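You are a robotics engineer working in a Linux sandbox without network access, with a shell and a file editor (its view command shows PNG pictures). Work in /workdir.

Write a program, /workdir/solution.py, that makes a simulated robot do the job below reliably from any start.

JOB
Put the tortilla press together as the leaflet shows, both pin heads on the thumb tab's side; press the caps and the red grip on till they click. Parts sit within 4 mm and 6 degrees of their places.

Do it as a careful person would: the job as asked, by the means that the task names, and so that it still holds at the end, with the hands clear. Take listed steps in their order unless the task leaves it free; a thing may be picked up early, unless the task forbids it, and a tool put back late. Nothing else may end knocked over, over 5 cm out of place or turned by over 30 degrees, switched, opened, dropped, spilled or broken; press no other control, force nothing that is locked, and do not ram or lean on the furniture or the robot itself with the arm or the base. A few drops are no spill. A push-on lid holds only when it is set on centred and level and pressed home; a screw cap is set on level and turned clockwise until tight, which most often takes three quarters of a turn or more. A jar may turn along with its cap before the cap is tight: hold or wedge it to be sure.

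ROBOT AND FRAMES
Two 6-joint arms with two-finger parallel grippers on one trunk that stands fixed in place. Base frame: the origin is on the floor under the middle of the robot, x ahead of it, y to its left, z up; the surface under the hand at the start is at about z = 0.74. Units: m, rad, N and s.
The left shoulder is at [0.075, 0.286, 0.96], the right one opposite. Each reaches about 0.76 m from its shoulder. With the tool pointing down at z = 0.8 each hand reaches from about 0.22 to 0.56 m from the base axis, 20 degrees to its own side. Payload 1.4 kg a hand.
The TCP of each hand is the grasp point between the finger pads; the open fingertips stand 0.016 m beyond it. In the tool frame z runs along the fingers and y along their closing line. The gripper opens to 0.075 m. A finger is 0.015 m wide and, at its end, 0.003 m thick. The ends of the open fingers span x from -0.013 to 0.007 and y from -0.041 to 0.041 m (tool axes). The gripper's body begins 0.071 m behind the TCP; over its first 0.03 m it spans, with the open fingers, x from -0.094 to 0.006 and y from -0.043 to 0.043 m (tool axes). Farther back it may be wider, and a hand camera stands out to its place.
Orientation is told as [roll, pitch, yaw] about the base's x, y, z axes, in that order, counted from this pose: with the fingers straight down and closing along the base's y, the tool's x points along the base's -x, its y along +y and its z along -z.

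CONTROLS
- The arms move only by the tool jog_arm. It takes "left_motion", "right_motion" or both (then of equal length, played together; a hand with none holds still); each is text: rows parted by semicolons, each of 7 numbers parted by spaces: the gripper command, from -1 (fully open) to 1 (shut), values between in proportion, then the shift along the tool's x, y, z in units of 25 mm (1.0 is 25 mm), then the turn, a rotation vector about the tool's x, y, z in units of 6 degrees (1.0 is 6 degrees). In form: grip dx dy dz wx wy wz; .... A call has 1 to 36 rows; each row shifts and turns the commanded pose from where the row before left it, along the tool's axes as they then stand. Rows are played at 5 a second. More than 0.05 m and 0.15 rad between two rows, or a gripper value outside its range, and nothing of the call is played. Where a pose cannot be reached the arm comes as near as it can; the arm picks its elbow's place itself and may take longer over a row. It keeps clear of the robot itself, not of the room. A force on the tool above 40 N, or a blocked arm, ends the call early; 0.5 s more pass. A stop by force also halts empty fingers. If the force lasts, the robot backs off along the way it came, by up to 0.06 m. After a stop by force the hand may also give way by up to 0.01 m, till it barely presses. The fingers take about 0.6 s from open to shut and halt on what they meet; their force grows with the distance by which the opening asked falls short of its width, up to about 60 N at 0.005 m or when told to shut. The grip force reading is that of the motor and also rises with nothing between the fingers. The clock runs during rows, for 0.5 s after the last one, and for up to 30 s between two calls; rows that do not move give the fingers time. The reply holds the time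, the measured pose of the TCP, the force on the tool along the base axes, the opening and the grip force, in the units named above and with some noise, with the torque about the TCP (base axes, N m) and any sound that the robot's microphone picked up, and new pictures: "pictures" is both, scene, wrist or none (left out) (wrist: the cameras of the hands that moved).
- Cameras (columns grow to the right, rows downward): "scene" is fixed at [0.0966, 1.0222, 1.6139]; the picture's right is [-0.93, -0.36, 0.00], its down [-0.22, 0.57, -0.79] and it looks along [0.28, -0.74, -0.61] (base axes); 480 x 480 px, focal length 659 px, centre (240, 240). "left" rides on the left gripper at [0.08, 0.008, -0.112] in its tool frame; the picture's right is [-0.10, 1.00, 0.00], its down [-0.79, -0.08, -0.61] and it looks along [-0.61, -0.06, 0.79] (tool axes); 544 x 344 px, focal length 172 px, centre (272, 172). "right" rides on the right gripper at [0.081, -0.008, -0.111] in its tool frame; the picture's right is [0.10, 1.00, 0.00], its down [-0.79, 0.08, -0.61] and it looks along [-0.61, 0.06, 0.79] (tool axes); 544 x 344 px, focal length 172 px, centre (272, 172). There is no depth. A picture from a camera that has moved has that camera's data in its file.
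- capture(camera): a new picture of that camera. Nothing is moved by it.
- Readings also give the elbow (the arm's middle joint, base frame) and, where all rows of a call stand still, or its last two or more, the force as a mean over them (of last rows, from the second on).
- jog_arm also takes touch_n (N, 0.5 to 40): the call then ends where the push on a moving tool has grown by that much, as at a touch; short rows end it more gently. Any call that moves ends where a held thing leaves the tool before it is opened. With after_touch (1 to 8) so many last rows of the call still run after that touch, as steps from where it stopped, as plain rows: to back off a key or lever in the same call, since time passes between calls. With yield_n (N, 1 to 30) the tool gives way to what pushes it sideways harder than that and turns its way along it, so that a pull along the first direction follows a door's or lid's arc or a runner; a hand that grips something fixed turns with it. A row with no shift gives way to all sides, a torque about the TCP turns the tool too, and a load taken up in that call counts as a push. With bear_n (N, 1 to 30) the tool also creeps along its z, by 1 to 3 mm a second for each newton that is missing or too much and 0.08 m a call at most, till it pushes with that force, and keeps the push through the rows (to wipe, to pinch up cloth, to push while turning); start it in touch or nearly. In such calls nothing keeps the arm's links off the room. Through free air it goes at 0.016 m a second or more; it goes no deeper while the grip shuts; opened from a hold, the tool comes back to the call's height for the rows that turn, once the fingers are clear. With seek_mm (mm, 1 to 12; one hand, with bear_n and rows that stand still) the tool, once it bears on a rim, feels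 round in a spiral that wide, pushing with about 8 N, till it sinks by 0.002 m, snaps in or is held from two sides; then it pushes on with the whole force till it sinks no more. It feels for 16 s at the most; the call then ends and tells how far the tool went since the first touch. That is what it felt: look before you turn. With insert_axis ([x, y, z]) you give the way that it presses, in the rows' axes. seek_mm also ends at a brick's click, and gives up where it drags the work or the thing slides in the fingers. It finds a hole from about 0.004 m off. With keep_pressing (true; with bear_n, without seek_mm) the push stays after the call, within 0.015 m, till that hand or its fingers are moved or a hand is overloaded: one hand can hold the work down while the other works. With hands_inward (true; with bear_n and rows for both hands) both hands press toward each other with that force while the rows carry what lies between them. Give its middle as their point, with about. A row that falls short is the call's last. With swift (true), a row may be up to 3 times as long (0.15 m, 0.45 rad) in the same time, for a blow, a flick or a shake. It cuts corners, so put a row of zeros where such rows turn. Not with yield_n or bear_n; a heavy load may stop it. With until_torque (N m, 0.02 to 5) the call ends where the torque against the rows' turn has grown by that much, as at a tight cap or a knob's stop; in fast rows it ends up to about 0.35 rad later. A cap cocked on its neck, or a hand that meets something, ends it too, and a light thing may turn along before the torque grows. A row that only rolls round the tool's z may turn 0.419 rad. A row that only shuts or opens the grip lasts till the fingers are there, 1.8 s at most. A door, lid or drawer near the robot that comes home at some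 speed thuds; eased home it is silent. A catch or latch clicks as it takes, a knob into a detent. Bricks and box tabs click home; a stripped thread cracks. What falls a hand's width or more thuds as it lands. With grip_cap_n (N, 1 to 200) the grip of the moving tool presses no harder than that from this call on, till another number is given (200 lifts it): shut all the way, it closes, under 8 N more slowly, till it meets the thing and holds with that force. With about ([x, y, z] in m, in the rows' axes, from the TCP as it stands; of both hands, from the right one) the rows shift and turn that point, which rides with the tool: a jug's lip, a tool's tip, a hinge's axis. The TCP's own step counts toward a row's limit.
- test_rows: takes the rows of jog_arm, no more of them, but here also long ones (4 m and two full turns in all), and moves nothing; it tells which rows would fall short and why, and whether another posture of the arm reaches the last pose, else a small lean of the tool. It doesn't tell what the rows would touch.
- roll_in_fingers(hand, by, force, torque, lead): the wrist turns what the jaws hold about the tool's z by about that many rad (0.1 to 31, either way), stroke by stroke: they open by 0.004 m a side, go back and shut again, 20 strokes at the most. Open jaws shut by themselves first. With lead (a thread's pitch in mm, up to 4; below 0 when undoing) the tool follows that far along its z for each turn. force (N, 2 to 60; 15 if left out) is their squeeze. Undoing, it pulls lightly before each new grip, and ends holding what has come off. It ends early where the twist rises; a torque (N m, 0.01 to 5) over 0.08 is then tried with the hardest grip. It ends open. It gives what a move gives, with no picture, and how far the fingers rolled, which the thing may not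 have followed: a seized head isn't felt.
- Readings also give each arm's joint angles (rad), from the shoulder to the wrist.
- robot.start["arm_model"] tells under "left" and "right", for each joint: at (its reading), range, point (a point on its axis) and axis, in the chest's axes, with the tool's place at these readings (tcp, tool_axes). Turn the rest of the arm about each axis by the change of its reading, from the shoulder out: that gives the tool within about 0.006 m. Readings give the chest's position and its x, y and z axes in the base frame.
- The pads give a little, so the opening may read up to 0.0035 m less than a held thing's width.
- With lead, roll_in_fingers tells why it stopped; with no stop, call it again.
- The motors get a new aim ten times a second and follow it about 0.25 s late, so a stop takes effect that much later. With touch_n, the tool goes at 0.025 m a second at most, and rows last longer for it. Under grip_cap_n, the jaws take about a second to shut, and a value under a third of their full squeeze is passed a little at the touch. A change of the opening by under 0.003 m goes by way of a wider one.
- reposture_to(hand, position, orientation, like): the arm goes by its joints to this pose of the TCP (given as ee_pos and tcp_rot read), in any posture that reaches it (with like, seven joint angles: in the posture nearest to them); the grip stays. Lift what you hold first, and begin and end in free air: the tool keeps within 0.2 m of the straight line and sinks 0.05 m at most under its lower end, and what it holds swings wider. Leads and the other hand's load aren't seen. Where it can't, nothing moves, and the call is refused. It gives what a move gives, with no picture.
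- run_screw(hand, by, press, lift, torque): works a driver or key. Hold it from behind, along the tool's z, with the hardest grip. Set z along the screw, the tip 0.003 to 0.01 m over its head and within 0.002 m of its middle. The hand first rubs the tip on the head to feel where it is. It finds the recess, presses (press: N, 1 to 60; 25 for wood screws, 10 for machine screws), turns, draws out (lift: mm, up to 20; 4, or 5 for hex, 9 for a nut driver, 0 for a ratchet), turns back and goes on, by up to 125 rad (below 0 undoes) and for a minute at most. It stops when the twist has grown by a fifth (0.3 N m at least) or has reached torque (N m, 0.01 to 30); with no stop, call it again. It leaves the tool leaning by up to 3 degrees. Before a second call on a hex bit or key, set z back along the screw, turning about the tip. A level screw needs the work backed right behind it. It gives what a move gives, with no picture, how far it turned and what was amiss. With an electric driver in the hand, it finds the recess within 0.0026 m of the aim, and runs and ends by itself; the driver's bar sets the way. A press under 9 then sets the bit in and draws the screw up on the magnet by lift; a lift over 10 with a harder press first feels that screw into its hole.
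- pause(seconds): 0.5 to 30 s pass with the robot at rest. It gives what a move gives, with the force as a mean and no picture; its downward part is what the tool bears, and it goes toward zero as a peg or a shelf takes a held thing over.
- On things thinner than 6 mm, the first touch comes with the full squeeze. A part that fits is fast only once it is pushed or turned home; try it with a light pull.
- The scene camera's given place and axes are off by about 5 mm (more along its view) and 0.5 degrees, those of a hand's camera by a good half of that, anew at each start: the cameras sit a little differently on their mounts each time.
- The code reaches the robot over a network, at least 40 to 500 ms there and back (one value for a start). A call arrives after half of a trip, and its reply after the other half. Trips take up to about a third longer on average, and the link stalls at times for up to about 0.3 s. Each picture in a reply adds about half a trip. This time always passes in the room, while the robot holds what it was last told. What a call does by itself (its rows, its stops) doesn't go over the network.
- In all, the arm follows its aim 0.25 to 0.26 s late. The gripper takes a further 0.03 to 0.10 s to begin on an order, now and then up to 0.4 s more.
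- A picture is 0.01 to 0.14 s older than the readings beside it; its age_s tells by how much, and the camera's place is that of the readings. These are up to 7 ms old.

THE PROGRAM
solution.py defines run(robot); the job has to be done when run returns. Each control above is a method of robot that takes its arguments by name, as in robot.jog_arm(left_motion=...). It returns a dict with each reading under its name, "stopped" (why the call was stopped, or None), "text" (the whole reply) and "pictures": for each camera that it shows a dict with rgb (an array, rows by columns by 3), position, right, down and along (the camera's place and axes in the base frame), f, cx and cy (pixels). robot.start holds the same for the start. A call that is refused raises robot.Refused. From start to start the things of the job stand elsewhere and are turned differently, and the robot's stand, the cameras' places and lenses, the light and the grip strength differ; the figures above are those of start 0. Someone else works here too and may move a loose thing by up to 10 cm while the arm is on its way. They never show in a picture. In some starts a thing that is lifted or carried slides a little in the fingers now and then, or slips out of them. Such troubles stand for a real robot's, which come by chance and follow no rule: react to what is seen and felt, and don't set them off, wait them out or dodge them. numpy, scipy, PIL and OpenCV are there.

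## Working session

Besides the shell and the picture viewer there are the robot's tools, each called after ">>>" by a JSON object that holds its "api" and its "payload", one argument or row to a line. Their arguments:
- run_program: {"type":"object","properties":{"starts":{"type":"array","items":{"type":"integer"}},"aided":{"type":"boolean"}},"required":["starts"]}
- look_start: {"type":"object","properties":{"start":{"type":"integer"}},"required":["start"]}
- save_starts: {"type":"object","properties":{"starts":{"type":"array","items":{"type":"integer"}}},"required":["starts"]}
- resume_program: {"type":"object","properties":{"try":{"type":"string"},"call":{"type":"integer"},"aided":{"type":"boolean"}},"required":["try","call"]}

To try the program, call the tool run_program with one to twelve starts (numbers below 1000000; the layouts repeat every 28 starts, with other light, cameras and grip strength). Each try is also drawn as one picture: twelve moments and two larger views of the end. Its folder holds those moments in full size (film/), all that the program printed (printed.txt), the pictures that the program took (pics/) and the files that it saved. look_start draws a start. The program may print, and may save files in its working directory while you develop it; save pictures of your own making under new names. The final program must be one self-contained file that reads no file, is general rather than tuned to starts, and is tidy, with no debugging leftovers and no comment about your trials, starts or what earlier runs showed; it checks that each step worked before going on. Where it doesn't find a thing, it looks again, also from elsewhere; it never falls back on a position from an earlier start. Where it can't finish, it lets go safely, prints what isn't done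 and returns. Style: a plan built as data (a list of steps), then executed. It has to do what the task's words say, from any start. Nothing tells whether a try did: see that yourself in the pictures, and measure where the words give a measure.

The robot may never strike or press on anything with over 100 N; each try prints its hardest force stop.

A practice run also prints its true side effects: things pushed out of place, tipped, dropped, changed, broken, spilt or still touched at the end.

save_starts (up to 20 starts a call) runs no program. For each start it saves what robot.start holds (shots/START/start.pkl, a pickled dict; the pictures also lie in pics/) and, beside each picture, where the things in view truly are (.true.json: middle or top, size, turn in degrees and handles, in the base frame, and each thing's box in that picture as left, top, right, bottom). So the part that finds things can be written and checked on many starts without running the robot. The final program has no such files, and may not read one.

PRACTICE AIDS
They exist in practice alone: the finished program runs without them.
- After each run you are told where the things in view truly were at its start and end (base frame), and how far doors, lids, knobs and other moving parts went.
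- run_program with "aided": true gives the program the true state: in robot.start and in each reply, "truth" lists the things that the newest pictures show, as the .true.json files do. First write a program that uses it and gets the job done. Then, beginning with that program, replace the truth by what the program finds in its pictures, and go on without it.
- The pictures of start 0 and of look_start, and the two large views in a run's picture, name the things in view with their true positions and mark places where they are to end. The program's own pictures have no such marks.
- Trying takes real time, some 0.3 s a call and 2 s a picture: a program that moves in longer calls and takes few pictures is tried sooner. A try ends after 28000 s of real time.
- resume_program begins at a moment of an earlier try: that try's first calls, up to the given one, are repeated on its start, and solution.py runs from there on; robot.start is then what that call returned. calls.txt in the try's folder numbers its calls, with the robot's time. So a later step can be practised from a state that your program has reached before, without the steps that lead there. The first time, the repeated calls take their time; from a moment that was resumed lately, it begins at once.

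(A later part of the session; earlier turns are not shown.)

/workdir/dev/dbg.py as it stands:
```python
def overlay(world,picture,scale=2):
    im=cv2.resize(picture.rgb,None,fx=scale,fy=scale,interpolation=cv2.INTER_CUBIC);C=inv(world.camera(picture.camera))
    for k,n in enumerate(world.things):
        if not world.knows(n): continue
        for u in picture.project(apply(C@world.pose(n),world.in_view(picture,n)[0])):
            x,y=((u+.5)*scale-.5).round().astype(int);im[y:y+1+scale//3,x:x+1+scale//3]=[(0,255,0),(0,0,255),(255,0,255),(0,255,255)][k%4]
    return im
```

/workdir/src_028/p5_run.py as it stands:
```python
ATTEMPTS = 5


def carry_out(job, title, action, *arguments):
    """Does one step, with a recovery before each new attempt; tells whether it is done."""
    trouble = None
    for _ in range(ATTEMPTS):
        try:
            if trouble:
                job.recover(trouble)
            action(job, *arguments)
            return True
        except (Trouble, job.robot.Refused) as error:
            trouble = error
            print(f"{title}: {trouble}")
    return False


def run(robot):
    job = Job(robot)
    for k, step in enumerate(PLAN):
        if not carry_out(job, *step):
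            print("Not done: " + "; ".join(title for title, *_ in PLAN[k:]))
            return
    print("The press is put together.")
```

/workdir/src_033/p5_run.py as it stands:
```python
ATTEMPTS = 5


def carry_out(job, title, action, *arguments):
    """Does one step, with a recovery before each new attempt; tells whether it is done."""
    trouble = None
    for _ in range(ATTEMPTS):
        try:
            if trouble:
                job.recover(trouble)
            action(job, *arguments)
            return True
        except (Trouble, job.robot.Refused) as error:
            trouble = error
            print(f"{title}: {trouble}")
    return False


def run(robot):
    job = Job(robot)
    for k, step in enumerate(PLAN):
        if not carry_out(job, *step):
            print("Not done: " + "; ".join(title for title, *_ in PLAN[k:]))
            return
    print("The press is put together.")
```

```bash
cd /workdir && cat src/p5_run.py && cat src/p4_job.py
```

```text
Step = namedtuple("Step", "name title action parts")
PLAN = [
    Step("survey", "find the parts", Job.survey, []),
    Step("base", "draw the base within reach", Job.draw_base, ["base"]),
    Step("lid", "lay the lid into the low fork", Job.seat, ["lid"]),
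    Step("far pin", "push the far pin through from the thumb tab's side", Job.fit_pin, ["far pin", "lid"]),
    Step("far cap", "press the far cap on", Job.fit_cap, ["far cap", "far pin"]),
    Step("lever", "lay the lever into the tall fork", Job.seat, ["lever"]),
    Step("near pin", "push the near pin through from the thumb tab's side", Job.fit_pin, ["near pin", "lever"]),
    Step("near cap", "press the near cap on", Job.fit_cap, ["near cap", "near pin"]),
    Step("grip", "press the red grip on", Job.fit_grip, ["grip"]),
    Step("clear", "take the hands clear", Job.clear_hands, []),
]
ATTEMPTS = 7


def steps_left(job):
    return [step for step in PLAN if step.name not in job.done]


def run(robot):
    job, step, trouble, failures = Job(robot), PLAN[0], None, Counter()
    while steps_left(job) and failures[step.name] < ATTEMPTS:
        try:
            if trouble:
                job.recover(trouble, start_anew=failures[step.name] % 3 == 0)
            step, trouble = steps_left(job)[0], None
            step.action(job, *step.parts)
            job.done.add(step.name)
        except (Trouble, robot.Refused) as error:
            trouble = error
            failures[step.name] += 1
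            print(f"{step.title}: {trouble}")
    if not steps_left(job):
        print("The press is put together.")
        return
    print("Not done: " + "; ".join(step.title for step in steps_left(job)))
    try:
        job.give_up(trouble)
    except (Trouble, robot.Refused) as error:
        print(f"The hands are not clear: {error}")


# ---------------------------------------------------------------- the press

THINGS = {"base": "base", "lid": "lid", "lever": "lever", "far pin": "pin", "near pin": "pin",
          "far cap": "cap", "near cap": "cap", "grip": "grip"}

# Heights (mm over the table) of each kind of part on its board.
HEIGHTS = {"base": 0, "lid": 15.5, "lever": 27, "pin": 16.7, "cap": 17, "grip": 19}

# Where each part ends, in the base's frame.
PLACES = {"lid": mm(0.3, 0, 20.1), "lever": mm(PIVOT[0], 0, PIVOT[1]),
          "grip": mm(PIVOT[0] + 140.2, 0, PIVOT[1] - 0.4) @ degrees(z=-90) @ degrees(y=20)}
for end, (hole_x, hole_z) in (("far", HINGE), ("near", PIVOT)):
    PLACES[end + " pin"], PLACES[end + " cap"] = mm(hole_x, -EAR_OUT - 12, hole_z), mm(hole_x, EAR_OUT + 2.3, hole_z)

# How a small part goes on: the sense along its y, its leading point, and how far (mm) before its place it meets.
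Way = namedtuple("Way", "sense point depth")
WAYS = {"pin": Way(1, (0, 87 * MM, 0), 75), "cap": Way(-1, (0, 0, 0), 9), "grip": Way(-1, (0, 0, 0), 54.2)}

# A knuckle: the middle of its underside and its hole (in the part's frame), how deep it lies in the fork, at
# which x it comes down (the lid's has to clear a stop), and from where the right hand watches.
Knuckle = namedtuple("Knuckle", "foot hole depth x view")
KNUCKLES = {"lid": Knuckle(mm(97, 0, 0), mm(97.2, 0, 9.9), 24.6, -3, tool_at(140, -140, 80, 0, -20, 0)),
            "lever": Knuckle(mm(0, 0, -11), mm(), 25.8, 0, tool_at(85, -121, 72, 15, 0, 32))}

Misfit = namedtuple("Misfit", "x y z roll pitch yaw")  # mm and degrees

# From where the left hand watches a part that the right hand puts on.
VIEWS = {"far pin": tool_at(72, 68, 85, 2, -50, 0), "near pin": tool_at(50, -53, 101, 0, -55, -90),
         "grip": tool_at(140, 90, 85, 0, -45, -90)}

# A grasp: the hand, its poses on the level part and the angles by which it may lean round a round part (the
# first in reach are taken), the opening before and with the part (mm), and the part's weight (N).
Grasp = namedtuple("Grasp", "hand poses leans opening width weight")
GRASPS = {
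    "base": Grasp("left", [tool_at(-97, 0, 64, 0, pitch, 0) for pitch in (-8, -14, -22, -30)], [0], 75, 61.5, 0),
    "base's lever": Grasp("left", [tool_at(-32, 0, 66, 0, pitch, 0) for pitch in (-12, -25)], [0], 36, 15, 0),
    "lid": Grasp("left", [tool_at(8, 0, 27, 0, pitch, 0) for pitch in (-15, -20, -25)], [0], 36, 15.5, 5.5),
    "lever": Grasp("left", [tool_at(65, 0, 9.5, 0, pitch, 0) for pitch in (-12, -18)], [0], 36, 15, 1.7),
    "pin": Grasp("right", [tool_at(0, 27, 0, 0, -25, 90) @ mm(z=-10)], [0, 8, 16, 24], 26, 7, 0),
    "cap": Grasp("right", [tool_at(0, 7.5, 0, 0, pitch, 0) @ mm(z=pitch / 16 - 8.8) for pitch in (-20, -28, -36, -44)], [0], 32, 15, 0),
    "cap's sides": Grasp("left", [tool_at(0, 19, 12.5, 0, -33, -90)], [0], 32, 17, 0),
    "grip": Grasp("right", [tool_at(0, 10, 0, 0, -20, 90) @ mm(z=-12)], [10, 15, 20, 25, 30, 35], 38, 21, 0),
}

FINGERTIPS = np.array([0, 0, 16 * MM])
ON_PIN_HEAD = tool_at(0, -17, 6, 0, -42, 90)
HAND_OVER = mm(25, 45, 36.4)  # between two ribs of the lid, where a cap cannot roll away
WORK_X, WORK_Y = 0.345, 0.055  # with the base here, and no farther to a side, both hands reach every hole
PARKED = {hand: tool_at(300, 430 * SIDE[hand], 930, 0, -15, 0) for hand in HANDS}
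LOOKOUTS = [(460, 220), (440, 60), (300, 150), (420, 380), (290, 350)]  # x, and y to the hand's side

ON_TABLE = spread_of(4, 4, 0.2, 0.05, 0.05, 2)
ON_BOARD = spread_of(3, 3, 0.4, 0.2, 0.2, 4)
ON_LID = spread_of(3, 3, 0.3, 0.1, 0, 4)
ANYHOW = spread_of(3, 3, 5, 3, 3, 4)
IN_FINGERS = spread_of(1.5, 0, 1.5, 0, 2.5, 0)  # in the tool's axes
ACROSS_FINGERS = spread_of(0, 0.5, 0, 0.25, 0, 0.25)
IN_FORK = spread_of(1.5, 0.8, 0.5, 0.4, 0.4, 1.2)
ON_AXIS = spread_of(0.3, 1.5, 0.3, 0.4, 0, 0.4)


def other(hand):
    return HANDS[hand == "left"]


def short_of(name, way):
    """A small part's pose in the base's frame, so many mm before its place."""
    return PLACES[name] @ mm(y=-WAYS[THINGS[name]].sense * way)


class Job(Rig):
    """The steps of the job. Each one begins from whatever state an earlier attempt has left."""

    def __init__(self, robot):
        super().__init__(robot, THINGS)
        self.done, self.berth = set(), 0
        self.ways_out, self.last_places, self.taken_from = {}, {}, {}

    # ---- what is known

    def on_base(self, T):
        return self.world.pose("base") @ T

    def holder(self, name):
        return next((hand for hand, hold in self.held.items() if hold.name == name), None)

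    def is_on_base(self, name):
        return self.world.frames[name].known and self.world.frames[name].parent == "base"

    def is_on_lid(self, name):
        """Whether a cap lies where one hand leaves it for the other."""
        return THINGS[name] == "cap" and norm(self.world.pose(name, "base")[:3, 3] - HAND_OVER[:3, 3]) < 0.04

    def holds_cap_by_sides(self, hand):
        """Held so, a cap may tilt in the fingers without that showing."""
        return hand == "left" and THINGS[self.held[hand].name] == "cap"

    def carrying(self, name, T):
        """The pose of the hand that holds a part at a pose in the base's frame."""
        return self.on_base(T) @ inv(self.world.pose(name, self.holder(name)))

    def way_left(self, name):
        """How many mm a small part still has to go."""
        return -WAYS[THINGS[name]].sense * (inv(PLACES[name]) @ self.world.pose(name, "base"))[1, 3] / MM

    def misfit(self, name):
        """How a knuckle's hole lies off its place in the fork."""
        hole = KNUCKLES[name].hole
        return Misfit(*twist_of(inv(PLACES[name] @ hole) @ self.world.pose(name, "base") @ hole) / np.repeat([MM, DEG], 3))

    # ---- finding

    def forget(self, name):
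        frame = self.world.frames[name]
        self.last_places[name] = self.world.pose(name), frame.freedom, "base" if frame.parent == "base" else None
        frame.known = False

    def picture_from_above(self, hand):
        picture = self.picture(hand)
        if self.arms[hand].gap > 0.07:
            self.calibrate(picture)
        self.world.fit([picture], THINGS)
        return picture

    def search(self, picture, name):
        """Looks for a part where it was last, then on the boards and the table, then on the base."""
        world, kind, last = self.world, THINGS[name], self.last_places.get(name)
        if last and world.confirm(picture, name, *last):
            return
        yaws = np.array([-1, 1]) * (84 if kind in ("cap", "grip") else 180) * DEG + (heading(last[0]) if last else 0)
        guesses = [(0, ON_TABLE)] if kind == "base" else [(0, ON_BOARD)] * (not last) + [(-4, ANYHOW), (16, ANYHOW)]
        for rise, spread in guesses:
            if not world.knows(name):
                world.find(picture, name, TABLE + (HEIGHTS[kind] + rise) * MM, yaws, spread)

    def locate(self, name):
        """Looks for a part whose place is not known, from one lookout after the other."""
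        near = self.last_places[name][0] if name in self.last_places else mm(520, 200 * SIDE[GRASPS[THINGS[name]].hand])
        near = apply(near, self.world.frames[name].shape.middle) / MM
        lookouts = [(hand, tool_at(x, y * SIDE[hand], 960, 0, -10, 0)) for x, y in LOOKOUTS for hand in HANDS]
        lookouts += [(hand, tool_at(max(290, near[0] - 30), near[1] + y, 915, 0, -10, 0)) for y in (50, -50) for hand in HANDS
                     if SIDE[hand] * (near[1] + y) > -50]
        lookouts.sort(key=lambda item: norm(item[1][:2, 3] - near[:2] * MM + [0.03, 0]) + (item[0] in self.held))
        for hand, lookout in lookouts:
            if not self.world.knows(name) and self.can_stand(hand, lookout, 45):
                self.park(other(hand))
                self.travel(hand, lookout)
                self.search(self.picture_from_above(hand), name)
        if not self.world.knows(name):
            raise Trouble(f"the {name} is not to be found")

    def survey(self):
        """Finds the parts as they are laid out. The pin that lies nearer goes first, as it is in the way."""
        world, (x, y) = self.world, LOOKOUTS[0]
        for hand in sorted(HANDS, key=lambda hand: -SIDE[hand] * world.pose(hand)[1, 3]):
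            self.reposture(hand, tool_at(x, y * SIDE[hand], 960, 0, -10, 0))
        for hand in HANDS:
            picture = self.picture_from_above(hand)
            for name, kind in THINGS.items():
                if not world.knows(name) and (name == "base" or GRASPS[kind].hand == hand):
                    world.find(picture, name, TABLE + HEIGHTS[kind] * MM, (-30 * DEG, 30 * DEG),
                               ON_TABLE if kind == "base" else ON_BOARD)
        if world.knows("near pin") and world.middle("near pin")[0] < world.middle("far pin")[0]:
            world.frames["near pin"], world.frames["far pin"] = world.frames["far pin"], world.frames["near pin"]

    # ---- taking and leaving

    def park(self, hand):
        if self.miss(hand, PARKED[hand]) > 60:
            self.travel(hand, PARKED[hand])
            if hand not in self.held:
                self.reposture(hand, PARKED[hand])

    def watch_from(self, hand, view, *names):
        """Brings a hand that has nothing else to do to where its camera sees the work on the base."""
        self.open_to(hand, 0)
        self.travel(hand, self.on_base(mm(y=SIDE[hand] * self.berth) @ view))
        self.look([hand], "base", *names)

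    def grasp(self, name, grasp):
        """Shuts the fingers on a part where it lies."""
        hand, world = grasp.hand, self.world
        self.locate(name)
        for bend, hold, lean in product((55, 42), grasp.poses, [degrees(y=-angle) for angle in grasp.leans]):
            if all(self.can_stand(hand, mm(z=z) @ world.pose(name) @ lean @ hold, bend) for z in (0, 70)):
                break
        else:
            raise Trouble(f"the {name} is out of reach")

        def target(height):
            return lambda: mm(z=height) @ world.pose(name) @ lean @ hold

        def look():
            self.look([hand], *([name, "base"] if self.is_on_lid(name) else [name]))

        self.travel(hand, target(70)())
        self.open_to(hand, grasp.opening)
        world.loosen(name, world.frames[name].freedom)
        look()
        self.steer(hand, target(35 if name == "base" else 24), look, 3.5, rounds=2)
        if self.steer(hand, target(0), look, 3 if name == "base" else 1.7, step=6, rounds=2) > 4.5:
            raise Trouble(f"the fingers do not get round the {name}")
        before = world.pose(hand)
        self.open_to(hand, 0)
        before = between(before, world.pose(hand), 0.5)
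        if abs(self.arms[hand].gap / MM - grasp.width) > 3.5:
            self.open_to(hand, grasp.opening)
            raise Trouble(f"the {name} is not between the fingers")
        if not self.is_on_base(name):
            self.taken_from[name] = world.pose(name) @ lean
        # The flat fingers centre the part and turn it into their plane; within that plane it stays as it lay.
        in_hand = twist(twist_of(inv(before) @ target(0)()) * [1, 0, 1, 0, 1, 0]) @ inv(hold)
        at_pads = adjoint(inv(in_hand) @ mm(z=10))
        at_pads[4] *= THINGS[name] not in WAYS
        world.put(name, world.pose(hand) @ in_hand, at_pads @ IN_FINGERS, hand)
        world.loosen(name, at_pads @ ACROSS_FINGERS)
        self.held[hand] = Hold(name, self.arms[hand].gap, in_hand)
        self.relax(hand)

    def bear(self, hand, weight):
        """Lets a relaxed hand take up so much (N) of the weight of what it holds."""
        arm = self.arms[hand]
        arm.weight, arm.weight_point = weight, apply(inv(self.world.pose(hand)), self.world.middle(self.held[hand].name))
        self.lean(hand, weight * UP, arm.weight_point)

    def pick(self, name, grasp):
        """Takes a part up, unless it is in that hand already."""
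        hand, world = grasp.hand, self.world
        if self.holder(name) == hand:
            return
        self.grasp(name, grasp)
        if grasp.weight:
            self.bear(hand, grasp.weight)
        self.glide(hand, mm(z=60) @ world.pose(hand), step=8)
        world.loosen(name, 0.6 * world.frames[name].freedom)
        self.look([hand], name)

    def release(self, name, T, spread, parent=None):
        """Lets go of a part, which is taken to lie at this pose from then on."""
        hand = self.holder(name)
        self.relax(hand)
        gap = self.held.pop(hand).gap
        self.world.put(name, T, spread, parent)
        self.open_to(hand, min(75, max(34, gap / MM + 19)))

    def put_back(self, hand):
        """Lays what a hand holds down where it was taken from; the base stays where it stands."""
        world, name = self.world, self.held[hand].name
        if name == "base":
            T = world.pose(name)
            self.release(name, shift(z=TABLE - T[2, 3]) @ levelled(T), ON_TABLE)
            world.loosen(name, 1.5 * ON_TABLE)
            world.loosen(hand, World.HAND_SPREAD)
        else:
            place, spread = (self.on_base(HAND_OVER), ON_LID) if self.holds_cap_by_sides(hand) else (self.taken_from[name], ANYHOW)
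            self.park(other(hand))
            goal = place @ inv(world.pose(name, hand))
            self.travel(hand, mm(z=30) @ goal)
            self.glide(hand, mm(z=-2) @ goal, step=4)
            self.trim(hand, mm(z=-2) @ goal, 3, nudges=3)
            self.release(name, levelled(place), spread)
        self.withdraw(hand)

    def withdraw(self, hand):
        """Takes a hand back along the way that it came in, and up."""
        if hand in self.ways_out:
            out = shift(*self.ways_out.pop(hand)) @ self.world.pose(hand)
            for push in (2, 7):
                if self.miss(hand, out) > 10:
                    self.glide(hand, out, step=6, push=push)
        self.rise(hand)

    def bring(self, name, T, look, tolerance, point=(0, 0, 0), **options):
        """Steers a held part to a pose in the base's frame, minding this point of it most."""
        hand = self.holder(name)
        return self.steer(hand, lambda: self.carrying(name, T), look, tolerance,
                          apply(self.world.pose(name, hand), point), **options)

    def feed_part(self, name, end, enough, hands):
        """Lines a held small part up before its hole or shaft, and slides it on till `end` mm are left."""
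        hand, way, world = self.holder(name), WAYS[THINGS[name]], self.world

        def look():
            self.look(hands, name, "base")

        def look_in_touch():
            world.loosen(name, 0.15 * world.frames[name].freedom)
            world.loosen("base", 0.1 * ON_TABLE)
            look()

        def line(left):
            return self.carrying(name, short_of(name, left))

        world.loosen(name, 0.6 * world.frames[name].freedom)
        look()
        self.bring(name, short_of(name, way.depth + 11), look, 1.8, way.point, step=6, rounds=2)
        self.ways_out[hand] = (self.on_base(short_of(name, way.depth + 18)) - self.on_base(short_of(name, end)))[:3, 3]
        point = apply(world.pose(name, hand), way.point)
        self.enter(hand, line, point, way.depth, look_in_touch)
        if self.way_left(name) < way.depth - 3:
            self.feed(hand, line, point, end, look_in_touch)
        if self.way_left(name) > enough:
            raise Stuck(name, self.way_left(name))

    def press_on(self, name, hands, against=None):
        """Slides a cap or the grip on and presses ever harder till it clicks; the other hand may press back as hard.

        Where no click is heard, a light pull tells whether the part is fast.
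        """
        hand, clicks = self.holder(name), self.clicks
        axis = self.on_base(PLACES[name])[:3, 1] * WAYS[THINGS[name]].sense
        self.feed_part(name, 2.5, 6 if against else 10, hands)
        for _ in range(12):
            if self.clicks > clicks or max(arm.stretch() for arm in self.arms.values()) > 85:
                break
            if against:
                self.lean(against, -1.5 * axis, FINGERTIPS)
            self.lean(hand, 1.5 * axis, self.world.pose(name, hand)[:3, 3])
        self.relax(*HANDS if against else [hand])
        if self.clicks == clicks:
            self.glide(hand, shift(*-0.01 * axis) @ self.world.pose(hand), step=3, push=2)
            self.world.loosen("base", ON_TABLE)
            self.look(hands, name, "base")
            if self.way_left(name) > 1.5:
                raise Trouble(f"the {name} does not click")
        self.release(name, self.on_base(PLACES[name]), ON_AXIS, "base")

    def check_place(self, name, hands):
        self.look(hands, name, "base")
        if self.way_left(name) > 3:
            raise Stuck(name, self.way_left(name))

    # ---- the steps

    def drag(self, name, goal):
        """Slides the base towards a goal with the hand on its side, as far as that hand may go."""
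        world, start = self.world, self.world.pose(name)
        hand = "left" if start[1, 3] > 0 else "right"
        if hand in self.held:
            self.put_back(hand)
        self.park(other(hand))
        self.grasp(name, GRASPS["base's lever" if self.is_on_base("near pin") else name]._replace(hand=hand))
        self.look([hand], name)
        ends = [between(start, goal, share) @ inv(world.pose(name, hand)) for share in np.arange(1, 0, -0.1)]
        end = next((T for T in ends if self.can_stand(hand, T, 40)), ends[-1])
        for _ in range(4):
            self.glide(hand, end, step=10, push=10)
            if self.miss(hand, end, world.pose(name, hand)[:3, 3]) < 10:
                break
        self.put_back(hand)
        self.look([hand], name)

    def draw_base(self, name):
        """Brings the base to where both hands reach all of it, but not right up to a board."""
        self.locate(name)
        y = self.world.pose(name)[1, 3]
        goal = shift(WORK_X, np.clip(np.clip(0, y - 0.04, y + 0.04), -WORK_Y, WORK_Y), TABLE)
        for _ in range(4):
            if norm(twist_of(inv(goal) @ self.world.pose(name)) * [1, 0.3, 0, 0, 0, 0.15]) < 0.032:
                return
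            self.drag(name, goal)
        raise Trouble("the base has not come along")

    def enter_fork(self, name):
        """Brings the knuckle of the lid or the lever down between the cheeks of its fork."""
        knuckle, world = KNUCKLES[name], self.world

        def place(y, z, roll=0):
            return PLACES[name] @ knuckle.foot @ mm(knuckle.x, y, knuckle.depth + z) @ degrees(x=roll) @ inv(knuckle.foot)

        def look():
            self.look(HANDS, name, "base")

        self.travel("left", self.carrying(name, place(0, 40)))
        world.loosen(name, 0.6 * world.frames[name].freedom)
        look()
        # The knuckle has under a millimetre to spare: rolled, one corner enters first and slides to the fork's cheek.
        self.bring(name, place(-5, 12, -10), look, 1.7, knuckle.hole[:3, 3], step=6)
        for y, z, roll in ((-5, -2.6, -10), (2, -3.6, -10), (1, -13, 0)):
            self.glide("left", self.carrying(name, place(y, z, roll)), step=3)
            look()
        if self.misfit(name).z > knuckle.depth - 6:
            raise Trouble(f"the {name}'s knuckle rests on the fork")

    def line_up(self, name):
        """Lowers a knuckle in its fork till the part rests, and slides it till the holes are in line."""
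        knuckle, world = KNUCKLES[name], self.world

        def look():
            world.catch_up()
            world.assume((adjoint(inv(knuckle.hole)) @ world.relative_sway(name, "base"))[1], self.misfit(name).y * MM, 0.6 * MM)
            self.look(HANDS, name, "base")
            return self.misfit(name)

        def place(x, y, z, roll=0.0, pitch=0.0):
            return self.carrying(name, PLACES[name] @ knuckle.hole @ mm(x, y, z) @ degrees(roll, pitch) @ inv(knuckle.hole))

        off, point = self.misfit(name), apply(world.pose(name, "left"), knuckle.hole[:3, 3])
        for _ in range(3):
            if off.z < 3:
                break
            if off.x > knuckle.x + 2:
                self.trim("left", place(knuckle.x, 0, max(off.z, 9)), 1.2, point)
            self.glide("left", place(knuckle.x, 0, -3), step=2.5)
            off = look()
        self.relax("left")
        self.bear("left", 0.7 * GRASPS[name].weight)
        for k in range(8):
            off = look()
            if off.z > 3 or abs(off.x) < 0.6 + 0.05 * k and abs(off.yaw) < 0.5 + 0.05 * k:
                break
            self.trim("left", place(0, off.y, off.z, off.roll, off.pitch), 0.4, point, nudges=3)

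    def seat(self, name):
        """Lays the lid or the lever down with its knuckle in its fork and the holes in line."""
        knuckle, world, grasp = KNUCKLES[name], self.world, GRASPS[name]
        self.locate(name)
        if self.is_on_base(name) and self.misfit(name).z < 3 and abs(self.misfit(name).y) < 4:
            self.grasp(name, grasp)
        else:
            self.pick(name, grasp)
        self.watch_from("right", knuckle.view)
        if norm(self.misfit(name)[:3]) > 12:
            self.enter_fork(name)
        self.line_up(name)
        self.release(name, world.pose(name), IN_FORK, "base")
        self.withdraw("left")
        self.look(HANDS, name, "base")
        off = self.misfit(name)
        if abs(off.x) > 1.8 or abs(off.z) > 2.5 or abs(off.yaw) > 1.2:
            raise Trouble(f"the {name}'s hole is not in line with the fork's")

    def push_pin(self, pin, in_sight):
        """Pushes a pin home with the right hand's fingertips, which stay on its head."""
        world = self.world

        def line(way):
            return self.on_base(short_of(pin, way)) @ ON_PIN_HEAD

        def look():
            self.look(HANDS, *[pin] * in_sight, "base")

        def look_in_touch():
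            ahead = (inv(line(0)) @ world.pose("right"))[:3, 3] @ ON_PIN_HEAD[1, :3] / MM
            world.put(pin, self.on_base(short_of(pin, max(0, min(self.way_left(pin), -ahead)))), ON_AXIS, "base")
            world.loosen("base", 0.2 * ON_TABLE)
            look()

        self.ways_out["right"] = -0.02 * self.on_base(PLACES[pin])[:3, 1]
        self.steer("right", lambda: line(self.way_left(pin) + 6), look, 1.6, FINGERTIPS, rounds=2)
        self.feed("right", line, FINGERTIPS, -0.5, look_in_touch)
        if self.way_left(pin) > 2.5:
            raise Stuck(pin, self.way_left(pin))

    def face_pin(self, pin):
        """Brings the right hand's nearly shut fingers behind a pin's head."""
        self.open_to("right", 4)
        self.travel("right", mm(z=30) @ self.on_base(short_of(pin, self.way_left(pin) + 25)) @ ON_PIN_HEAD)
        self.world.loosen(pin, ON_AXIS)
        self.look(["right"], pin, "base")
        self.glide("right", self.on_base(short_of(pin, self.way_left(pin) + 10)) @ ON_PIN_HEAD, step=8)
        self.look(["right"], "base")

    def fit_pin(self, pin, hinged):
        """Slides a pin half way in by its shaft, then pushes it home by its head."""
        self.locate(pin)
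        if not self.is_on_base(pin):
            self.pick(pin, GRASPS["pin"])
        self.watch_from("left", VIEWS[pin], hinged)
        if self.holder(pin):
            self.travel("right", self.carrying(pin, mm(z=20) @ short_of(pin, 92)))
            try:
                self.feed_part(pin, 37, 54, HANDS)
            except Stuck as stuck:
                if stuck.way < WAYS["pin"].depth - 5:  # through the fork's cheek, but not into the knuckle
                    self.done.discard(hinged)
                raise
            self.release(pin, self.on_base(short_of(pin, self.way_left(pin))), ON_AXIS, "base")
            self.ways_out.pop("right")
            self.glide("right", self.on_base(short_of(pin, self.way_left(pin) + 14)) @ ON_PIN_HEAD, step=8)
            self.look(HANDS, pin, "base")
            self.open_to("right", 4)
        else:
            self.face_pin(pin)
        self.push_pin(pin, in_sight=True)
        self.relax("right")
        self.withdraw("right")

    def hand_over(self, cap):
        """The right hand lays a cap on the lid, where the left hand reaches it."""
        def look():
            self.look(["right"], cap, "base")

        def place(z):
            return mm(z=z) @ HAND_OVER @ degrees(x=5)

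        self.park("left")
        self.pick(cap, GRASPS["cap"])
        self.travel("right", self.carrying(cap, place(50)))
        look()
        self.bring(cap, place(12), look, 2.5, rounds=2)
        self.bring(cap, place(-0.5), look, 3, step=3, rounds=1)
        T = self.world.pose(cap, "base")
        self.release(cap, self.on_base(levelled(shift(z=HAND_OVER[2, 3] - T[2, 3]) @ T)), ON_LID)
        self.withdraw("right")
        look()

    def fit_cap(self, cap, pin):
        """The left hand presses a cap on while the right hand backs the pin's head."""
        self.locate(cap)
        if not self.is_on_base(cap):
            if self.holder(cap) != "left":
                if self.holder(cap) or not self.is_on_lid(cap):
                    self.hand_over(cap)
                self.park("right")
                self.pick(cap, GRASPS["cap's sides"])
            self.travel("left", self.carrying(cap, mm(z=20) @ short_of(cap, 38)))
            self.look(["left"], cap, "base")
            self.face_pin(pin)
            self.push_pin(pin, in_sight=False)
            self.lean("right", 2 * self.on_base(PLACES[pin])[:3, 1], FINGERTIPS)
            self.press_on(cap, ["left"], against="right")
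            for hand in HANDS:
                self.withdraw(hand)
        self.check_place(cap, ["left"])

    def fit_grip(self, grip):
        """Pushes the red grip on to the lever's round end."""
        self.locate(grip)
        if not self.is_on_base(grip):
            self.park("left")
            self.pick(grip, GRASPS[grip])
            self.watch_from("left", VIEWS[grip], "lever")
            self.travel("right", self.carrying(grip, mm(z=25) @ short_of(grip, 72)))
            self.press_on(grip, HANDS)
            self.ways_out.pop("right")
            self.withdraw("right")
        self.check_place(grip, HANDS)

    def clear_hands(self):
        for hand in HANDS:
            self.park(hand)

    # ---- when something went wrong

    def free_hands(self):
        """Brings both hands out into free air."""
        if self.holder("base"):
            self.put_back(self.holder("base"))
        self.relax(*self.ways_out)
        for hand in HANDS:
            self.withdraw(hand)

    def recover(self, trouble, start_anew):
        """Frees the hands, puts back what has to be taken anew, and looks for what was lost from sight."""
        if isinstance(trouble, Slipped):
            del self.held[trouble.hand]
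            self.forget(trouble.name)
            self.relax(trouble.hand)
        if isinstance(trouble, NotSeen) and not self.holder(trouble.name):
            self.forget(trouble.name)
        if isinstance(trouble, Crowded):
            hand, self.berth = other(trouble.hand), self.berth + 12
            self.glide(hand, mm(y=30 * SIDE[hand]) @ self.world.pose(hand))
        self.free_hands()
        for hand in list(self.held):
            if start_anew or isinstance(trouble, Askew) or self.holds_cap_by_sides(hand):
                self.put_back(hand)
        for name in THINGS:
            if name in self.done and not self.world.frames[name].known:
                self.locate(name)
                if not self.is_on_base(name):
                    self.done.discard(name)

    def give_up(self, trouble):
        self.done.clear()
        self.recover(trouble, start_anew=True)
        self.clear_hands()
```

```bash
cd /workdir && cat src/p3_arm.py && cat dev/hook.py
```

```text
# ---------------------------------------------------------------- arms

class Arm:
    """One arm: its kinematics, its newest readings and the joint angles that it was last told."""

    JOINTS = [0, 1, 3, 4, 5, 6]
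    BACKLASH = np.array([2.5, 0.8, 0, 0, 1, 1]) * 0.001  # how far each link may trail its motor
    PLAY = np.array([4.5, 20, 12, 9.5, 11, 9.5]) * 0.001 + BACKLASH  # how far it trails its aim, with friction
    STIFFNESS = np.array([80, 80, 80, 16, 11, 10.0])  # N m per rad
    ELBOW = 2  # a nearly straight arm swings far from its readings unless this joint moves slowly

    def __init__(self, start, hand):
        model, chest = start["arm_model"][hand], np.array(start["chest position"])
        self.zero, limits, points, axes = (np.array(model[key])[self.JOINTS] for key in ("at", "range", "point", "axis"))
        self.hand, self.points, self.axes = hand, points + chest, axes / norm(axes)[:, None]
        self.low, self.high = limits[:, 0] + [0.1, 0.1, 0.5, 0.06, 0.1, 0.06], limits[:, 1] - 0.06
        self.tool = pose(model["tcp"] + chest, Rotation.from_matrix(np.transpose(model["tool_axes"])).as_matrix())
        self.motors, self.slack = self.zero, np.zeros(6)
        self.read(start)
        self.tool_in_camera = inv(Picture(hand, start["pictures"][hand]).given_pose) @ self.reading
        self.aim, self.aim_known, self.lead, self.grip = self.q.copy(), False, np.zeros(6), -1.0
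        self.weight, self.weight_point = 0.0, np.zeros(3)

    def read(self, reply):
        value = {key[len(self.hand) + 1:]: reply[key] for key in reply if key.startswith(self.hand + "_")}
        self.reading = shift(*value["ee_pos"]) @ tool_turn(*value["tcp_rot"])
        motors = np.array(value["joint angles"])[self.JOINTS]
        self.slack = (self.slack + self.motors - motors).clip(-self.BACKLASH, self.BACKLASH)
        self.motors, self.q, self.gap = motors, motors + self.slack, value["finger_gap"]

    def forward(self, q):
        """The tool's pose, and its twist (in its own axes) for a turn of each joint."""
        T, screws = np.eye(4), []
        for point, axis, R in zip(self.points, self.axes, turn(self.axes * (q - self.zero)[:, None])):
            direction = T[:3, :3] @ axis
            screws.append(np.r_[np.cross(apply(T, point), direction), direction])
            T = T @ pose(point - R @ point, R)
        T = T @ self.tool
        return T, adjoint(inv(T)) @ np.transpose(screws)

    def inverse(self, goal, q=None, offsets=0.0):
        """The joint readings for a pose, or None where it is out of reach. Offsets are what the readings lack."""
        q, weight = self.zero if q is None else q, np.array([1, 1, 1, 0.2, 0.2, 0.2])
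        low, high = np.minimum(self.low, self.q - 0.02), np.maximum(self.high, self.q + 0.02)
        for _ in range(40):
            T, J = self.forward(q + offsets)
            error, J = twist_of(inv(T) @ goal) * weight, J * weight[:, None]
            if norm(error) < 0.02 * MM:
                return q
            step = J.T @ np.linalg.solve(J @ J.T + 2e-5 * np.eye(6), error)
            q = np.clip(q + step * min(1, 0.4 / np.abs(step).max()), low, high)
        return None

    def stretch(self):
        """How far (mm) the aim leads the tool."""
        return norm(self.forward(self.aim)[0][:3, 3] - self.forward(self.q)[0][:3, 3]) / MM

    def give(self, force, point):
        """How far the aims must lead the joints for a force (in the room's axes) at a point of the tool."""
        T, J = self.forward(self.q)
        force = T[:3, :3].T @ force
        return J.T @ np.r_[force, np.cross(point, force)] / self.STIFFNESS

    def aims_along(self, path, push=0.0, share=1.0):
        """Aims that make the joints follow a path: where one turns back, its aim crosses the friction's play.

        They stay so near to the path that a hand that is held up presses with little more than `push` N.
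        """
        aims, first, borne = [], self.lead, self.give(self.weight * UP, self.weight_point)
        room = 1.8 * self.PLAY + 0.006 + push * norm(self.forward(self.q)[1][:3].T) / self.STIFFNESS + 0.4 * np.abs(borne)
        for before, q in zip([self.q, *path], path):
            self.lead = (self.lead + (q - before) / 0.0008).clip(-1, 1)
            aims.append(q + (self.aim - self.q + share * (self.lead - first) * self.PLAY).clip(borne - room, borne + room))
        return aims

    def in_short_steps(self, aims):
        """The aims, with more put between those that lie too far apart for one row."""
        short = []
        for a, b in zip([self.aim, *aims], aims):
            way = twist_of(inv(self.forward(a)[0]) @ self.forward(b)[0])
            pace = 0.01 + 0.4 * max(0, min(a[self.ELBOW], b[self.ELBOW]) - 35 * DEG) ** 2
            count = int(max(norm(way[:3]) / 0.042, norm(way[3:]) / 0.13, abs(b - a)[self.ELBOW] / pace)) + 1
            short += [a + (b - a) * (k + 1) / count for k in range(count)]
        return short

    def rows(self, aims):
        poses = [self.forward(q)[0] for q in (self.aim, *aims)]
        steps = [twist_of(inv(a) @ b) / np.repeat([25 * MM, 6 * DEG], 3) for a, b in zip(poses, poses[1:])]
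        return ";".join(" ".join("%.4f" % v for v in (self.grip, *step)) for step in steps)


# What a hand holds: the part, the fingers' gap, and the part's pose in the tool's frame when it was taken.
Hold = namedtuple("Hold", "name gap pose")


class Rig:
    """The robot and what it knows: moves to true poses, grips and looks."""

    SAFE_HEIGHT = TABLE + 0.14
    LEASH = 70  # mm; an aim that leads the tool by more may be drawn in by the robot without a word
    BEAM = np.array([0.163, 0.855])  # x and z of the front top edge of the beam that carries the shoulders

    def __init__(self, robot, things):
        self.robot, self.world, self.clicks = robot, World(things), 0
        self.arms = {hand: Arm(robot.start, hand) for hand in HANDS}
        self.held, self.mounts = {}, {hand: [] for hand in HANDS}
        self.take(robot.start)
        for hand in HANDS:
            self.world.trust_position(hand)
            self.calibrate(Picture(hand, robot.start["pictures"][hand]))

    def take(self, reply):
        for hand, arm in self.arms.items():
            arm.read(reply)
            self.moved(hand)
        self.listen(reply)
        return reply

    def listen(self, reply):
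        self.clicks += any("heard" in line and ("snap" in line or "click" in line) for line in reply["text"].splitlines())

    def moved(self, hand):
        arm = self.arms[hand]
        joint_map = arm.forward(arm.q)[1]
        self.world.hand_moved(hand, arm.reading @ twist(joint_map @ arm.slack), joint_map, arm.gap)

    # ---- seeing

    def calibrate(self, picture):
        mount = true_mount(picture, self.arms[picture.camera].gap)
        if mount is not None:
            nominal = nominal_mount(picture.camera)
            self.mounts[picture.camera].append(twist_of(inv(nominal) @ mount))
            self.world.mount[picture.camera] = nominal @ twist(np.median(self.mounts[picture.camera], 0))

    def picture(self, hand):
        reply = self.robot.capture(camera=hand)
        self.listen(reply)
        picture = Picture(hand, reply["pictures"][hand])
        self.arms[hand].reading = picture.given_pose @ self.arms[hand].tool_in_camera
        self.moved(hand)
        return picture

    def look(self, hands, *names):
        """Takes a picture with each of the hands; each of the things has to show in one of them, unless it is hidden."""
        missing = self.world.observe([self.picture(hand) for hand in hands], names)
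        if missing:
            raise NotSeen(missing[0])
        for hand, hold in self.held.items():
            slide = twist_of(self.world.pose(hold.name, hand) @ inv(hold.pose))
            if norm(slide[:3]) > 20 * MM or norm(slide[3:]) > 15 * DEG:
                raise Askew(hold.name)

    # ---- moving

    def joints_for(self, hand, goal, q=None):
        """The joint angles at which the hand is expected to be truly at a pose, or None."""
        arm, world = self.arms[hand], self.world
        offsets = world.x[world.frames[hand + " joints"].slot]
        here = arm.forward(arm.q + offsets)[0]
        rest = twist_of(inv(here) @ world.pose(hand)) * fading(here, goal)
        return arm.inverse(goal @ inv(twist(rest)), q, offsets)

    def can_stand(self, hand, goal, bend=55):
        """Whether the hand reaches a pose with its elbow bent by so many degrees and its camera clear of the beam."""
        camera, q = (goal @ self.world.mount[hand])[[0, 2], 3], self.joints_for(hand, goal)
        return norm((camera - self.BEAM).clip(0)) > 36 * MM and q is not None and q[Arm.ELBOW] > bend * DEG

    def reach(self, hand, goal, q=None):
        q = self.joints_for(hand, goal, q)
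        if q is None:
            raise Trouble(f"the {hand} hand does not reach there")
        return q

    def reposture(self, hand, goal):
        """A move by the joints through free air, after which the robot's aim is known exactly."""
        arm, q = self.arms[hand], self.reach(hand, goal)
        T = arm.forward(q)[0]
        orientation = Rotation.from_matrix((T @ inv(FINGERS_DOWN))[:3, :3]).as_euler("xyz")
        lead = ((q - arm.q) / 0.05).clip(-1, 1)
        self.take(self.robot.reposture_to(hand=hand, position=T[:3, 3].tolist(), orientation=orientation.tolist(),
                                          like=np.insert(q, 2, 0).tolist()))
        arm.aim, arm.lead, arm.aim_known = q, lead, True
        self.play(hand, [q] * 2)

    def play(self, hand, aims):
        """Sends aims to the robot as rows, and checks that they were played and that nothing was lost."""
        arm = self.arms[hand]
        aims = arm.in_short_steps(aims)
        for k in range(0, len(aims), 36):
            reply = self.take(self.robot.jog_arm(**{hand + "_motion": arm.rows(aims[k:k + 36])}, pictures="none"))
            arm.aim, cut_short = aims[k:k + 36][-1], reply["stopped"] or "out of reach" in reply["text"]
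            arm.aim_known &= not cut_short and arm.stretch() < self.LEASH
            if reply["stopped"]:
                for either in self.arms.values():
                    either.aim, either.lead, either.aim_known = either.motors, np.zeros(6), False
            elif cut_short:
                arm.aim = arm.q + arm.lead * arm.PLAY
            for holder, hold in self.held.items():
                if self.arms[holder].gap < hold.gap - 4 * MM:
                    raise Slipped(holder, hold.name)
            if "meet the other arm" in reply["text"]:
                raise Crowded(hand)
            if cut_short:
                raise Trouble(f"the {hand} hand was held back on its way")

    def ease(self, hand, aim, shares=(0.5, 0.85, 1, 1)):
        start = self.arms[hand].aim
        self.play(hand, [start + (aim - start) * share for share in shares])

    def line(self, hand, start, goal, q, step):
        """Joint angles along a straight way between two true poses, beginning near q."""
        way, path = twist_of(inv(start) @ goal), []
        count = int(max(norm(way[:3]) / (step * MM), norm(way[3:]) / min(0.09, 6 * step * MM))) + 1
        for k in range(count):
            q = self.reach(hand, between(start, goal, (k + 1) / count), q)
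            path.append(q)
        return path

    def glide(self, hand, goal, step=12, push=0.0):
        """A straight move to a true pose, by `step` mm a row."""
        arm = self.arms[hand]
        path = self.line(hand, self.world.pose(hand), goal, arm.q, step)
        self.play(hand, arm.aims_along(path + path[-1:], push))

    def above(self, hand, T):
        """The pose over this one at the safe height, drawn towards the shoulder where the arm would be too straight."""
        inward = (self.arms[hand].points[0] - T[:3, 3]) * [1, 1, 0]
        for rise in np.arange(self.SAFE_HEIGHT - T[2, 3], 0, -0.02):
            for way in np.arange(0, 0.6 * rise, 0.008):
                top = shift(*way * inward / norm(inward) + rise * UP) @ T
                if self.can_stand(hand, top, 50):
                    return top
        return T

    def rise(self, hand):
        """Lifts a hand to the safe height, where an aim that is in doubt is set anew."""
        self.glide(hand, self.above(hand, self.world.pose(hand)))
        if not self.arms[hand].aim_known:
            self.reposture(hand, self.world.pose(hand))

    def travel(self, hand, goal):
        """A long move: straight up, across by the joints, straight down."""
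        arm, here, step = self.arms[hand], self.world.pose(hand), 18 if hand in self.held else 26
        first, last = self.above(hand, here), self.above(hand, goal)
        path, end = self.line(hand, here, first, arm.q, step), self.reach(hand, last)
        start = path[-1]
        floor = min(arm.forward(q)[0][2, 3] for q in (start, end))
        count = int(max(norm(last[:3, 3] - first[:3, 3]) / (step * MM), np.abs(end - start).max() / 0.09)) + 1
        for k in range(1, count + 1):
            q = start + (end - start) * k / count
            T = arm.forward(q)[0]
            raised = arm.inverse(shift(z=max(0, floor - T[2, 3])) @ T, q)
            path.append(q if raised is None else raised)
        path += self.line(hand, last, goal, end, 15)
        self.play(hand, arm.aims_along(path + path[-1:]))

    def miss(self, hand, goal, point=(0, 0, 0)):
        """How far (mm) a point of the tool is from where it should be; a degree counts as 0.7 mm."""
        T = self.world.pose(hand)
        return norm(np.r_[apply(T, point) - apply(goal, point), 0.04 * turn_of(T[:3, :3] @ goal[:3, :3].T)]) / MM

    def trim(self, hand, goal, tolerance, point=(0, 0, 0), nudges=7):
        """Nudges the hand until it rests at a pose."""
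        arm = self.arms[hand]
        for k in range(nudges):
            if self.miss(hand, goal, point) < tolerance * (1 + 0.1 * k):
                break
            before = arm.q
            self.ease(hand, arm.aims_along([before + 0.9 * (self.reach(hand, goal, before) - before)], share=0.7)[0])
            arm.lead = arm.lead * np.where(np.abs(arm.q - before) < 0.0015, 0.8, 1)

    def steer(self, hand, goal, look, tolerance, point=(0, 0, 0), step=8, rounds=3):
        """Moves and looks in turn until the hand is seen at goal(); gives the miss that is left (mm)."""
        if self.miss(hand, goal()) > 6:
            self.glide(hand, goal(), step)
            look()
        for k in range(rounds):
            if self.miss(hand, goal(), point) < tolerance * (1 + 0.2 * k):
                break
            self.trim(hand, goal(), 0.8 * tolerance, point)
            look()
        if self.miss(hand, goal(), point) > 12:
            self.arms[hand].aim_known = False
            raise Trouble(f"the {hand} hand does not get where it is sent")
        return self.miss(hand, goal(), point)

    def way_on(self, hand, line, point):
        """How many mm a point of the tool is from the end of line(way)."""
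        a, b = apply(line(0), point), apply(line(1), point)
        return (apply(self.world.pose(hand), point) - a) @ (b - a) / MM ** 2

    def shove(self, hand, goal, force, point, bias=0.0):
        """Aims at a pose near by, past the joints' friction and with a force to spare."""
        arm = self.arms[hand]
        q = self.reach(hand, goal, arm.q)
        arm.lead = ((q - arm.q) / 0.002).clip(-1, 1)
        self.ease(hand, q + arm.lead * arm.PLAY + bias + arm.give(force, point), (0.3, 0.6, 0.85, 1, 1))

    def enter(self, hand, line, point, mouth, look):
        """Steers the hand along line(way) past a bore's mouth, which is met where `mouth` mm are left.

        On a rim it stops steering and pushes, so that the chamfer can lead. If that fails, it draws back
        and tries a spot beside it.
        """
        arm, axis = self.arms[hand], (line(0) - line(1))[:3, 3] / MM
        for spot in range(5):
            aside = shift(*turn(axis * 2.4 * (spot - 1)) @ UP * 0.8 * np.sqrt(spot) * MM)
            bias, stalls = np.zeros(6), 0
            if spot:
                self.glide(hand, aside @ line(mouth + 7), step=3)
                look()
            for k in range(24):
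                way = self.way_on(hand, line, point)
                if way < mouth - 4:
                    return
                on_rim = way < mouth + 2.5
                if stalls > 6:
                    break
                if on_rim and stalls > 2:
                    bias = 0.6 * bias
                elif k:
                    bias = (bias + 0.6 * (self.reach(hand, aside @ line(way), arm.q) - arm.q)).clip(-arm.PLAY, arm.PLAY)
                self.shove(hand, aside @ line(way - 2.5), 0.55 * stalls * axis, point, bias)
                if k % 2:
                    look()
                if way - self.way_on(hand, line, point) < 0.6:
                    stalls += 1
                elif not on_rim:
                    stalls = 0

    def feed(self, hand, line, point, end, look):
        """Pushes the hand along line(way) till `end` mm are left, harder and with a wiggle where it sticks."""
        axis, force, stalls = (line(0) - line(1))[:3, 3] / MM, 0.0, 0
        for k in range(60):
            way = self.way_on(hand, line, point)
            if way < end + 0.5 or stalls > (10 if way > end + 2.5 else 1):
                break
            step = min(8, way - end + 0.5)
            self.shove(hand, line(way - step), force * (axis + 0.5 * (stalls > 1) * turn(axis * 2.4 * stalls) @ UP), point)
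            if k % 2 or force > 3:
                look()
            if way - self.way_on(hand, line, point) < 0.25 * step:
                stalls, force = stalls + 1, min(force + 1.2, 7)
            else:
                stalls, force = 0, 0.7 * force
        look()

    def lean(self, hand, force, point):
        """Makes the hand push harder by a force (in the room's axes) at a point of the tool."""
        arm = self.arms[hand]
        self.ease(hand, arm.aim + arm.give(force, point), (0.25, 0.5, 0.75, 1, 1))

    def relax(self, *hands):
        """Takes all push off hands where they stand; two that push against each other yield by turns."""
        for share in (1 / 3, 1 / 2, 1) if len(hands) > 1 else (1,):
            for hand in hands:
                arm = self.arms[hand]
                self.ease(hand, arm.aim + share * (arm.q - arm.aim), (0.2, 0.4, 0.6, 0.8, 1, 1))
        for hand in hands:
            arm = self.arms[hand]
            arm.aim, arm.lead, arm.weight = arm.aim if arm.aim_known else arm.q, np.zeros(6), 0.0

    def open_to(self, hand, gap):
        """Sets the fingers' opening (mm); zero shuts them."""
        arm = self.arms[hand]
        arm.grip = 1 - 2 * gap / 75
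        self.play(hand, [arm.aim] * 4)


import pickle,os,json,sys,time,traceback
np.set_printoptions(linewidth=220,suppress=True,precision=1)
exec(open('/workdir/dev/dbg.py').read())
LOG=open('dev.txt','w',buffering=1)
def say(*a): print(*a,file=LOG)
def show(T): return '%s %s'%(T[:3,3]*1000,np.degrees(Rotation.from_matrix(T[:3,:3]).as_euler('xyz')))
ATTEMPTS=5;T_END=time.time()+3300
CUR=[None];QUIET=[0];START=[None];JOB=[None];SAVE_OV=True
class Counted:
    def __init__(s,robot,n=0): s.r=robot;s.start=robot.start;s.Refused=robot.Refused;s.n=n;s.truth=None
    def __getattr__(s,k):
        def f(**kw):
            if time.time()>T_END: raise SystemExit('time')
            s.n+=1;o=getattr(s.r,k)(**kw);s.last=o
            if k=='capture': s.truth=o.get('truth')
            extra=[l for l in o['text'].split('\n') if l and not l.startswith(('time_s','left_','right_','chest','left joints','right joints'))]
            if k!='capture' and (extra or not QUIET[0]):
                hs=[h for h in HANDS if h+'_motion' in kw or kw.get('hand')==h]
                say(s.n,k[:4],*['%s p%s gap %.1f F%s'%(h[0],np.array(o[h+'_ee_pos'])*1000,o[h+'_finger_gap']*1000,o[h+'_ft_force']) for h in hs],*extra)
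            if k=='capture' and 'heard' in o['text']: say(s.n,'capture',o['text'])
            return o
        return f
def logged(self,pictures,r,T0,tag):
    C=[twist_of(inv(T)@self.pose(p.camera)) for T,p in zip(T0,pictures)]
    def rel(n):
        f=self.frames[n]
        if n in PLACES and self.knows('base') and norm(self.pose(n,'base')[:3,3]-PLACES[n][:3,3])<0.1:
            A=inv(PLACES[n])@self.pose(n,'base')
            if n in KNUCKLES: A=inv(KNUCKLES[n].hole)@A@KNUCKLES[n].hole
            else: p=pose(WAYS[THINGS[n]].point);A=inv(p)@A@p
            return '~'+show(A)+(' H'+show(self.pose(n,f.parent)) if f.parent in HANDS else '')
        return ('H' if f.parent in HANDS else '')+show(self.pose(n,f.parent))
    say('  ',CUR[0].n,tag,*['%s%.1f/%.1f'%(p.camera[0],norm(c[:3])*1000,norm(c[3:])/DEG) for p,c in zip(pictures,C)],' | '.join('%s %s %s'%(n,'/'.join(('%.2f'%self.usual.get((p.camera,n),0) if (p,n) in KEYS else '-') for p in pictures) if tag=='look' else q,rel(n)) for n,q in r.items()),'x%d'%NFIT[0])
    if CUR[0].truth and self.knows('base'):
        TN={'base':'press base','pin':'brass pin','cap':'pin cap','grip':'lever grip'};C={'base':(0.7,0,35.6),'pin':(0,43.3,0),'cap':(0,7.5,0),'grip':(0,34.5,0)};out=[]
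        for n in dict.fromkeys(['base',*r]):
            k=THINGS[n]
            if k in TN and self.knows(n):
                e=apply(self.pose(n),np.array(C[k])*MM);c=[t for t in CUR[0].truth if t['name']==TN[k]]
                if c: t=min(c,key=lambda t:norm(e-t['centre']));out.append('%s %s%s'%(n,(e-t['centre'])*1000,' yaw %.1f'%(np.degrees(heading(self.pose(n)))-90-t['yaw']) if k=='base' else ''))
        say('       E',*out)
    rec('look',CUR[0].n,[p.camera for p in pictures],{n:self.pose(n) for n in [*HANDS,*self.things] if n in HANDS or self.knows(n)})
    for picture in pictures*SAVE_OV: os.makedirs('ov',exist_ok=True);cv2.imwrite('ov/%04d_%s.jpg'%(CUR[0].n,picture.camera),overlay(self,picture)[:,:,::-1],[1,85])
_observe=World.observe
NFIT=[0];_fit=World.fit
KEYS=set()
def fit(self,*a): NFIT[0]+=1;r=_fit(self,*a);KEYS.update(r);return r
World.fit=fit
RECF=open('rec.pkl','wb')
def rec(*a): pickle.dump(a,RECF);RECF.flush()
_play=Rig.play
def play(self,hand,aims):
    a=self.arms[hand];q0,a0=a.q.copy(),a.aim.copy()
    try: return _play(self,hand,aims)
    finally: rec('play',CUR[0].n,hand,a0,q0,np.array(aims),a.q.copy(),a.reading,a.gap)
Rig.play=play
TIME=[0.]
def observe(self,pictures,wanted):
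    NFIT[0]=0;KEYS.clear();t=time.process_time();T0=[self.pose(p.camera) for p in pictures];r=_observe(self,pictures,wanted);TIME[0]+=time.process_time()-t;logged(self,pictures,{n:0 for n in wanted},T0,'look');return r
World.observe=observe
_find=World.find
def find(self,picture,name,*a,**k):
    T0=[self.pose(picture.camera)];r=_find(self,picture,name,*a,**k);logged(self,[picture],{name:r},T0,'find');return r
World.find=find
_trim=Rig.trim
def trim(self,hand,goal,tolerance,point=(0,0,0),**k):
    QUIET[0]=1;n=CUR[0].n;m=self.miss(hand,goal,point)
    try: _trim(self,hand,goal,tolerance,point,**k)
    finally: QUIET[0]=0
    say('   trim %d calls %.1f -> %.1f'%(CUR[0].n-n,m,self.miss(hand,goal,point)),CUR[0].last.get(hand+'_ft_force'))
Rig.trim=trim
def traced(cls,name):
    f=getattr(cls,name)
    def g(self,*a,**k):
        say('>',name,*[x for x in a if isinstance(x,(str,int,float))]);r=f(self,*a,**k)
        if r is not None and name in('steer','feed'): say("<",name,round(float(r),1))
        return r
    setattr(cls,name,g)
for n in 'enter_fork line_up grasp release withdraw enter feed drag press_on push_pin hand_over recover steer put_back search'.split(): traced(Job,n)
def save(g,tag):
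    w=g.world
    d=dict(n=g.robot.n,frames={k:{a:b for a,b in f.__dict__.items() if a not in('shape','slot')} for k,f in w.frames.items()},x=w.x,P=w.P,mount=w.mount,seen=w.last_seen,usual=w.usual,arms={h:a.__dict__ for h,a in g.arms.items()},
           job={k:v if k!='held' else {h:tuple(x) for h,x in v.items()} for k,v in g.__dict__.items() if k not in('robot','world','arms')},start=START[0])
    pickle.dump(d,open('state_%s.pkl'%tag,'wb'));say('== saved',tag,'call',g.robot.n)
def begin(robot,resume=None):
    if not resume:
        START[0]=robot.start;CUR[0]=Counted(robot);return Job(CUR[0])
    d=pickle.load(open(resume,'rb'));c=CUR[0]=Counted(robot,d['n']);now=robot.start;c.start=START[0]=d['start'];g=Job(c);w=g.world
    d['arms']={h:{**a,'motors':a.get('motors',a['q'])} for h,a in d['arms'].items()}
    for k,v in d['frames'].items(): w.frames[k].__dict__.update(v)
    w.x,w.P,w.mount=d['x'],d['P'],d['mount'];g.__dict__.update(d['job']);g.held={h:Hold(*x) for h,x in g.held.items()}
    for h in HANDS: g.arms[h].__dict__.update(d['arms'][h])
    w.last_seen=d['seen'];w.usual=d['usual']
    if 'left_ee_pos' in now: g.take(now)
    else:
        for h in HANDS: g.moved(h)
    return g
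_print=print
def print(*a,**k):
    _print(*a,**k)
    if not k: _print('!!',CUR[0].n,*a,file=LOG)
_Job,_run=Job,run
def wrapped(k,step):
    def action(job,*a):
        say('=====',k,step.title);n=job.robot.n;step.action(job,*a)
        job.done.add(step.name);job.play('left',[job.arms['left'].aim]);save(job,k+1);_print('%d:%d/%.0fs'%(k,job.robot.n-n,time.time()-T0),end=' ')
    return step._replace(action=action)
PLAN=[wrapped(k,s) for k,s in enumerate(PLAN)][:LAST]
def run(robot):
    global Job,T0
    T0=time.time();job=begin(robot,RESUME);Job=lambda r:job
    if os.path.exists('/workdir/dev/fault.py') and FAULT: exec(open('/workdir/dev/fault.py').read(),globals())
    try: _run(robot)
    except SystemExit: _print('dev time limit')
    except Exception: say(traceback.format_exc());raise
```

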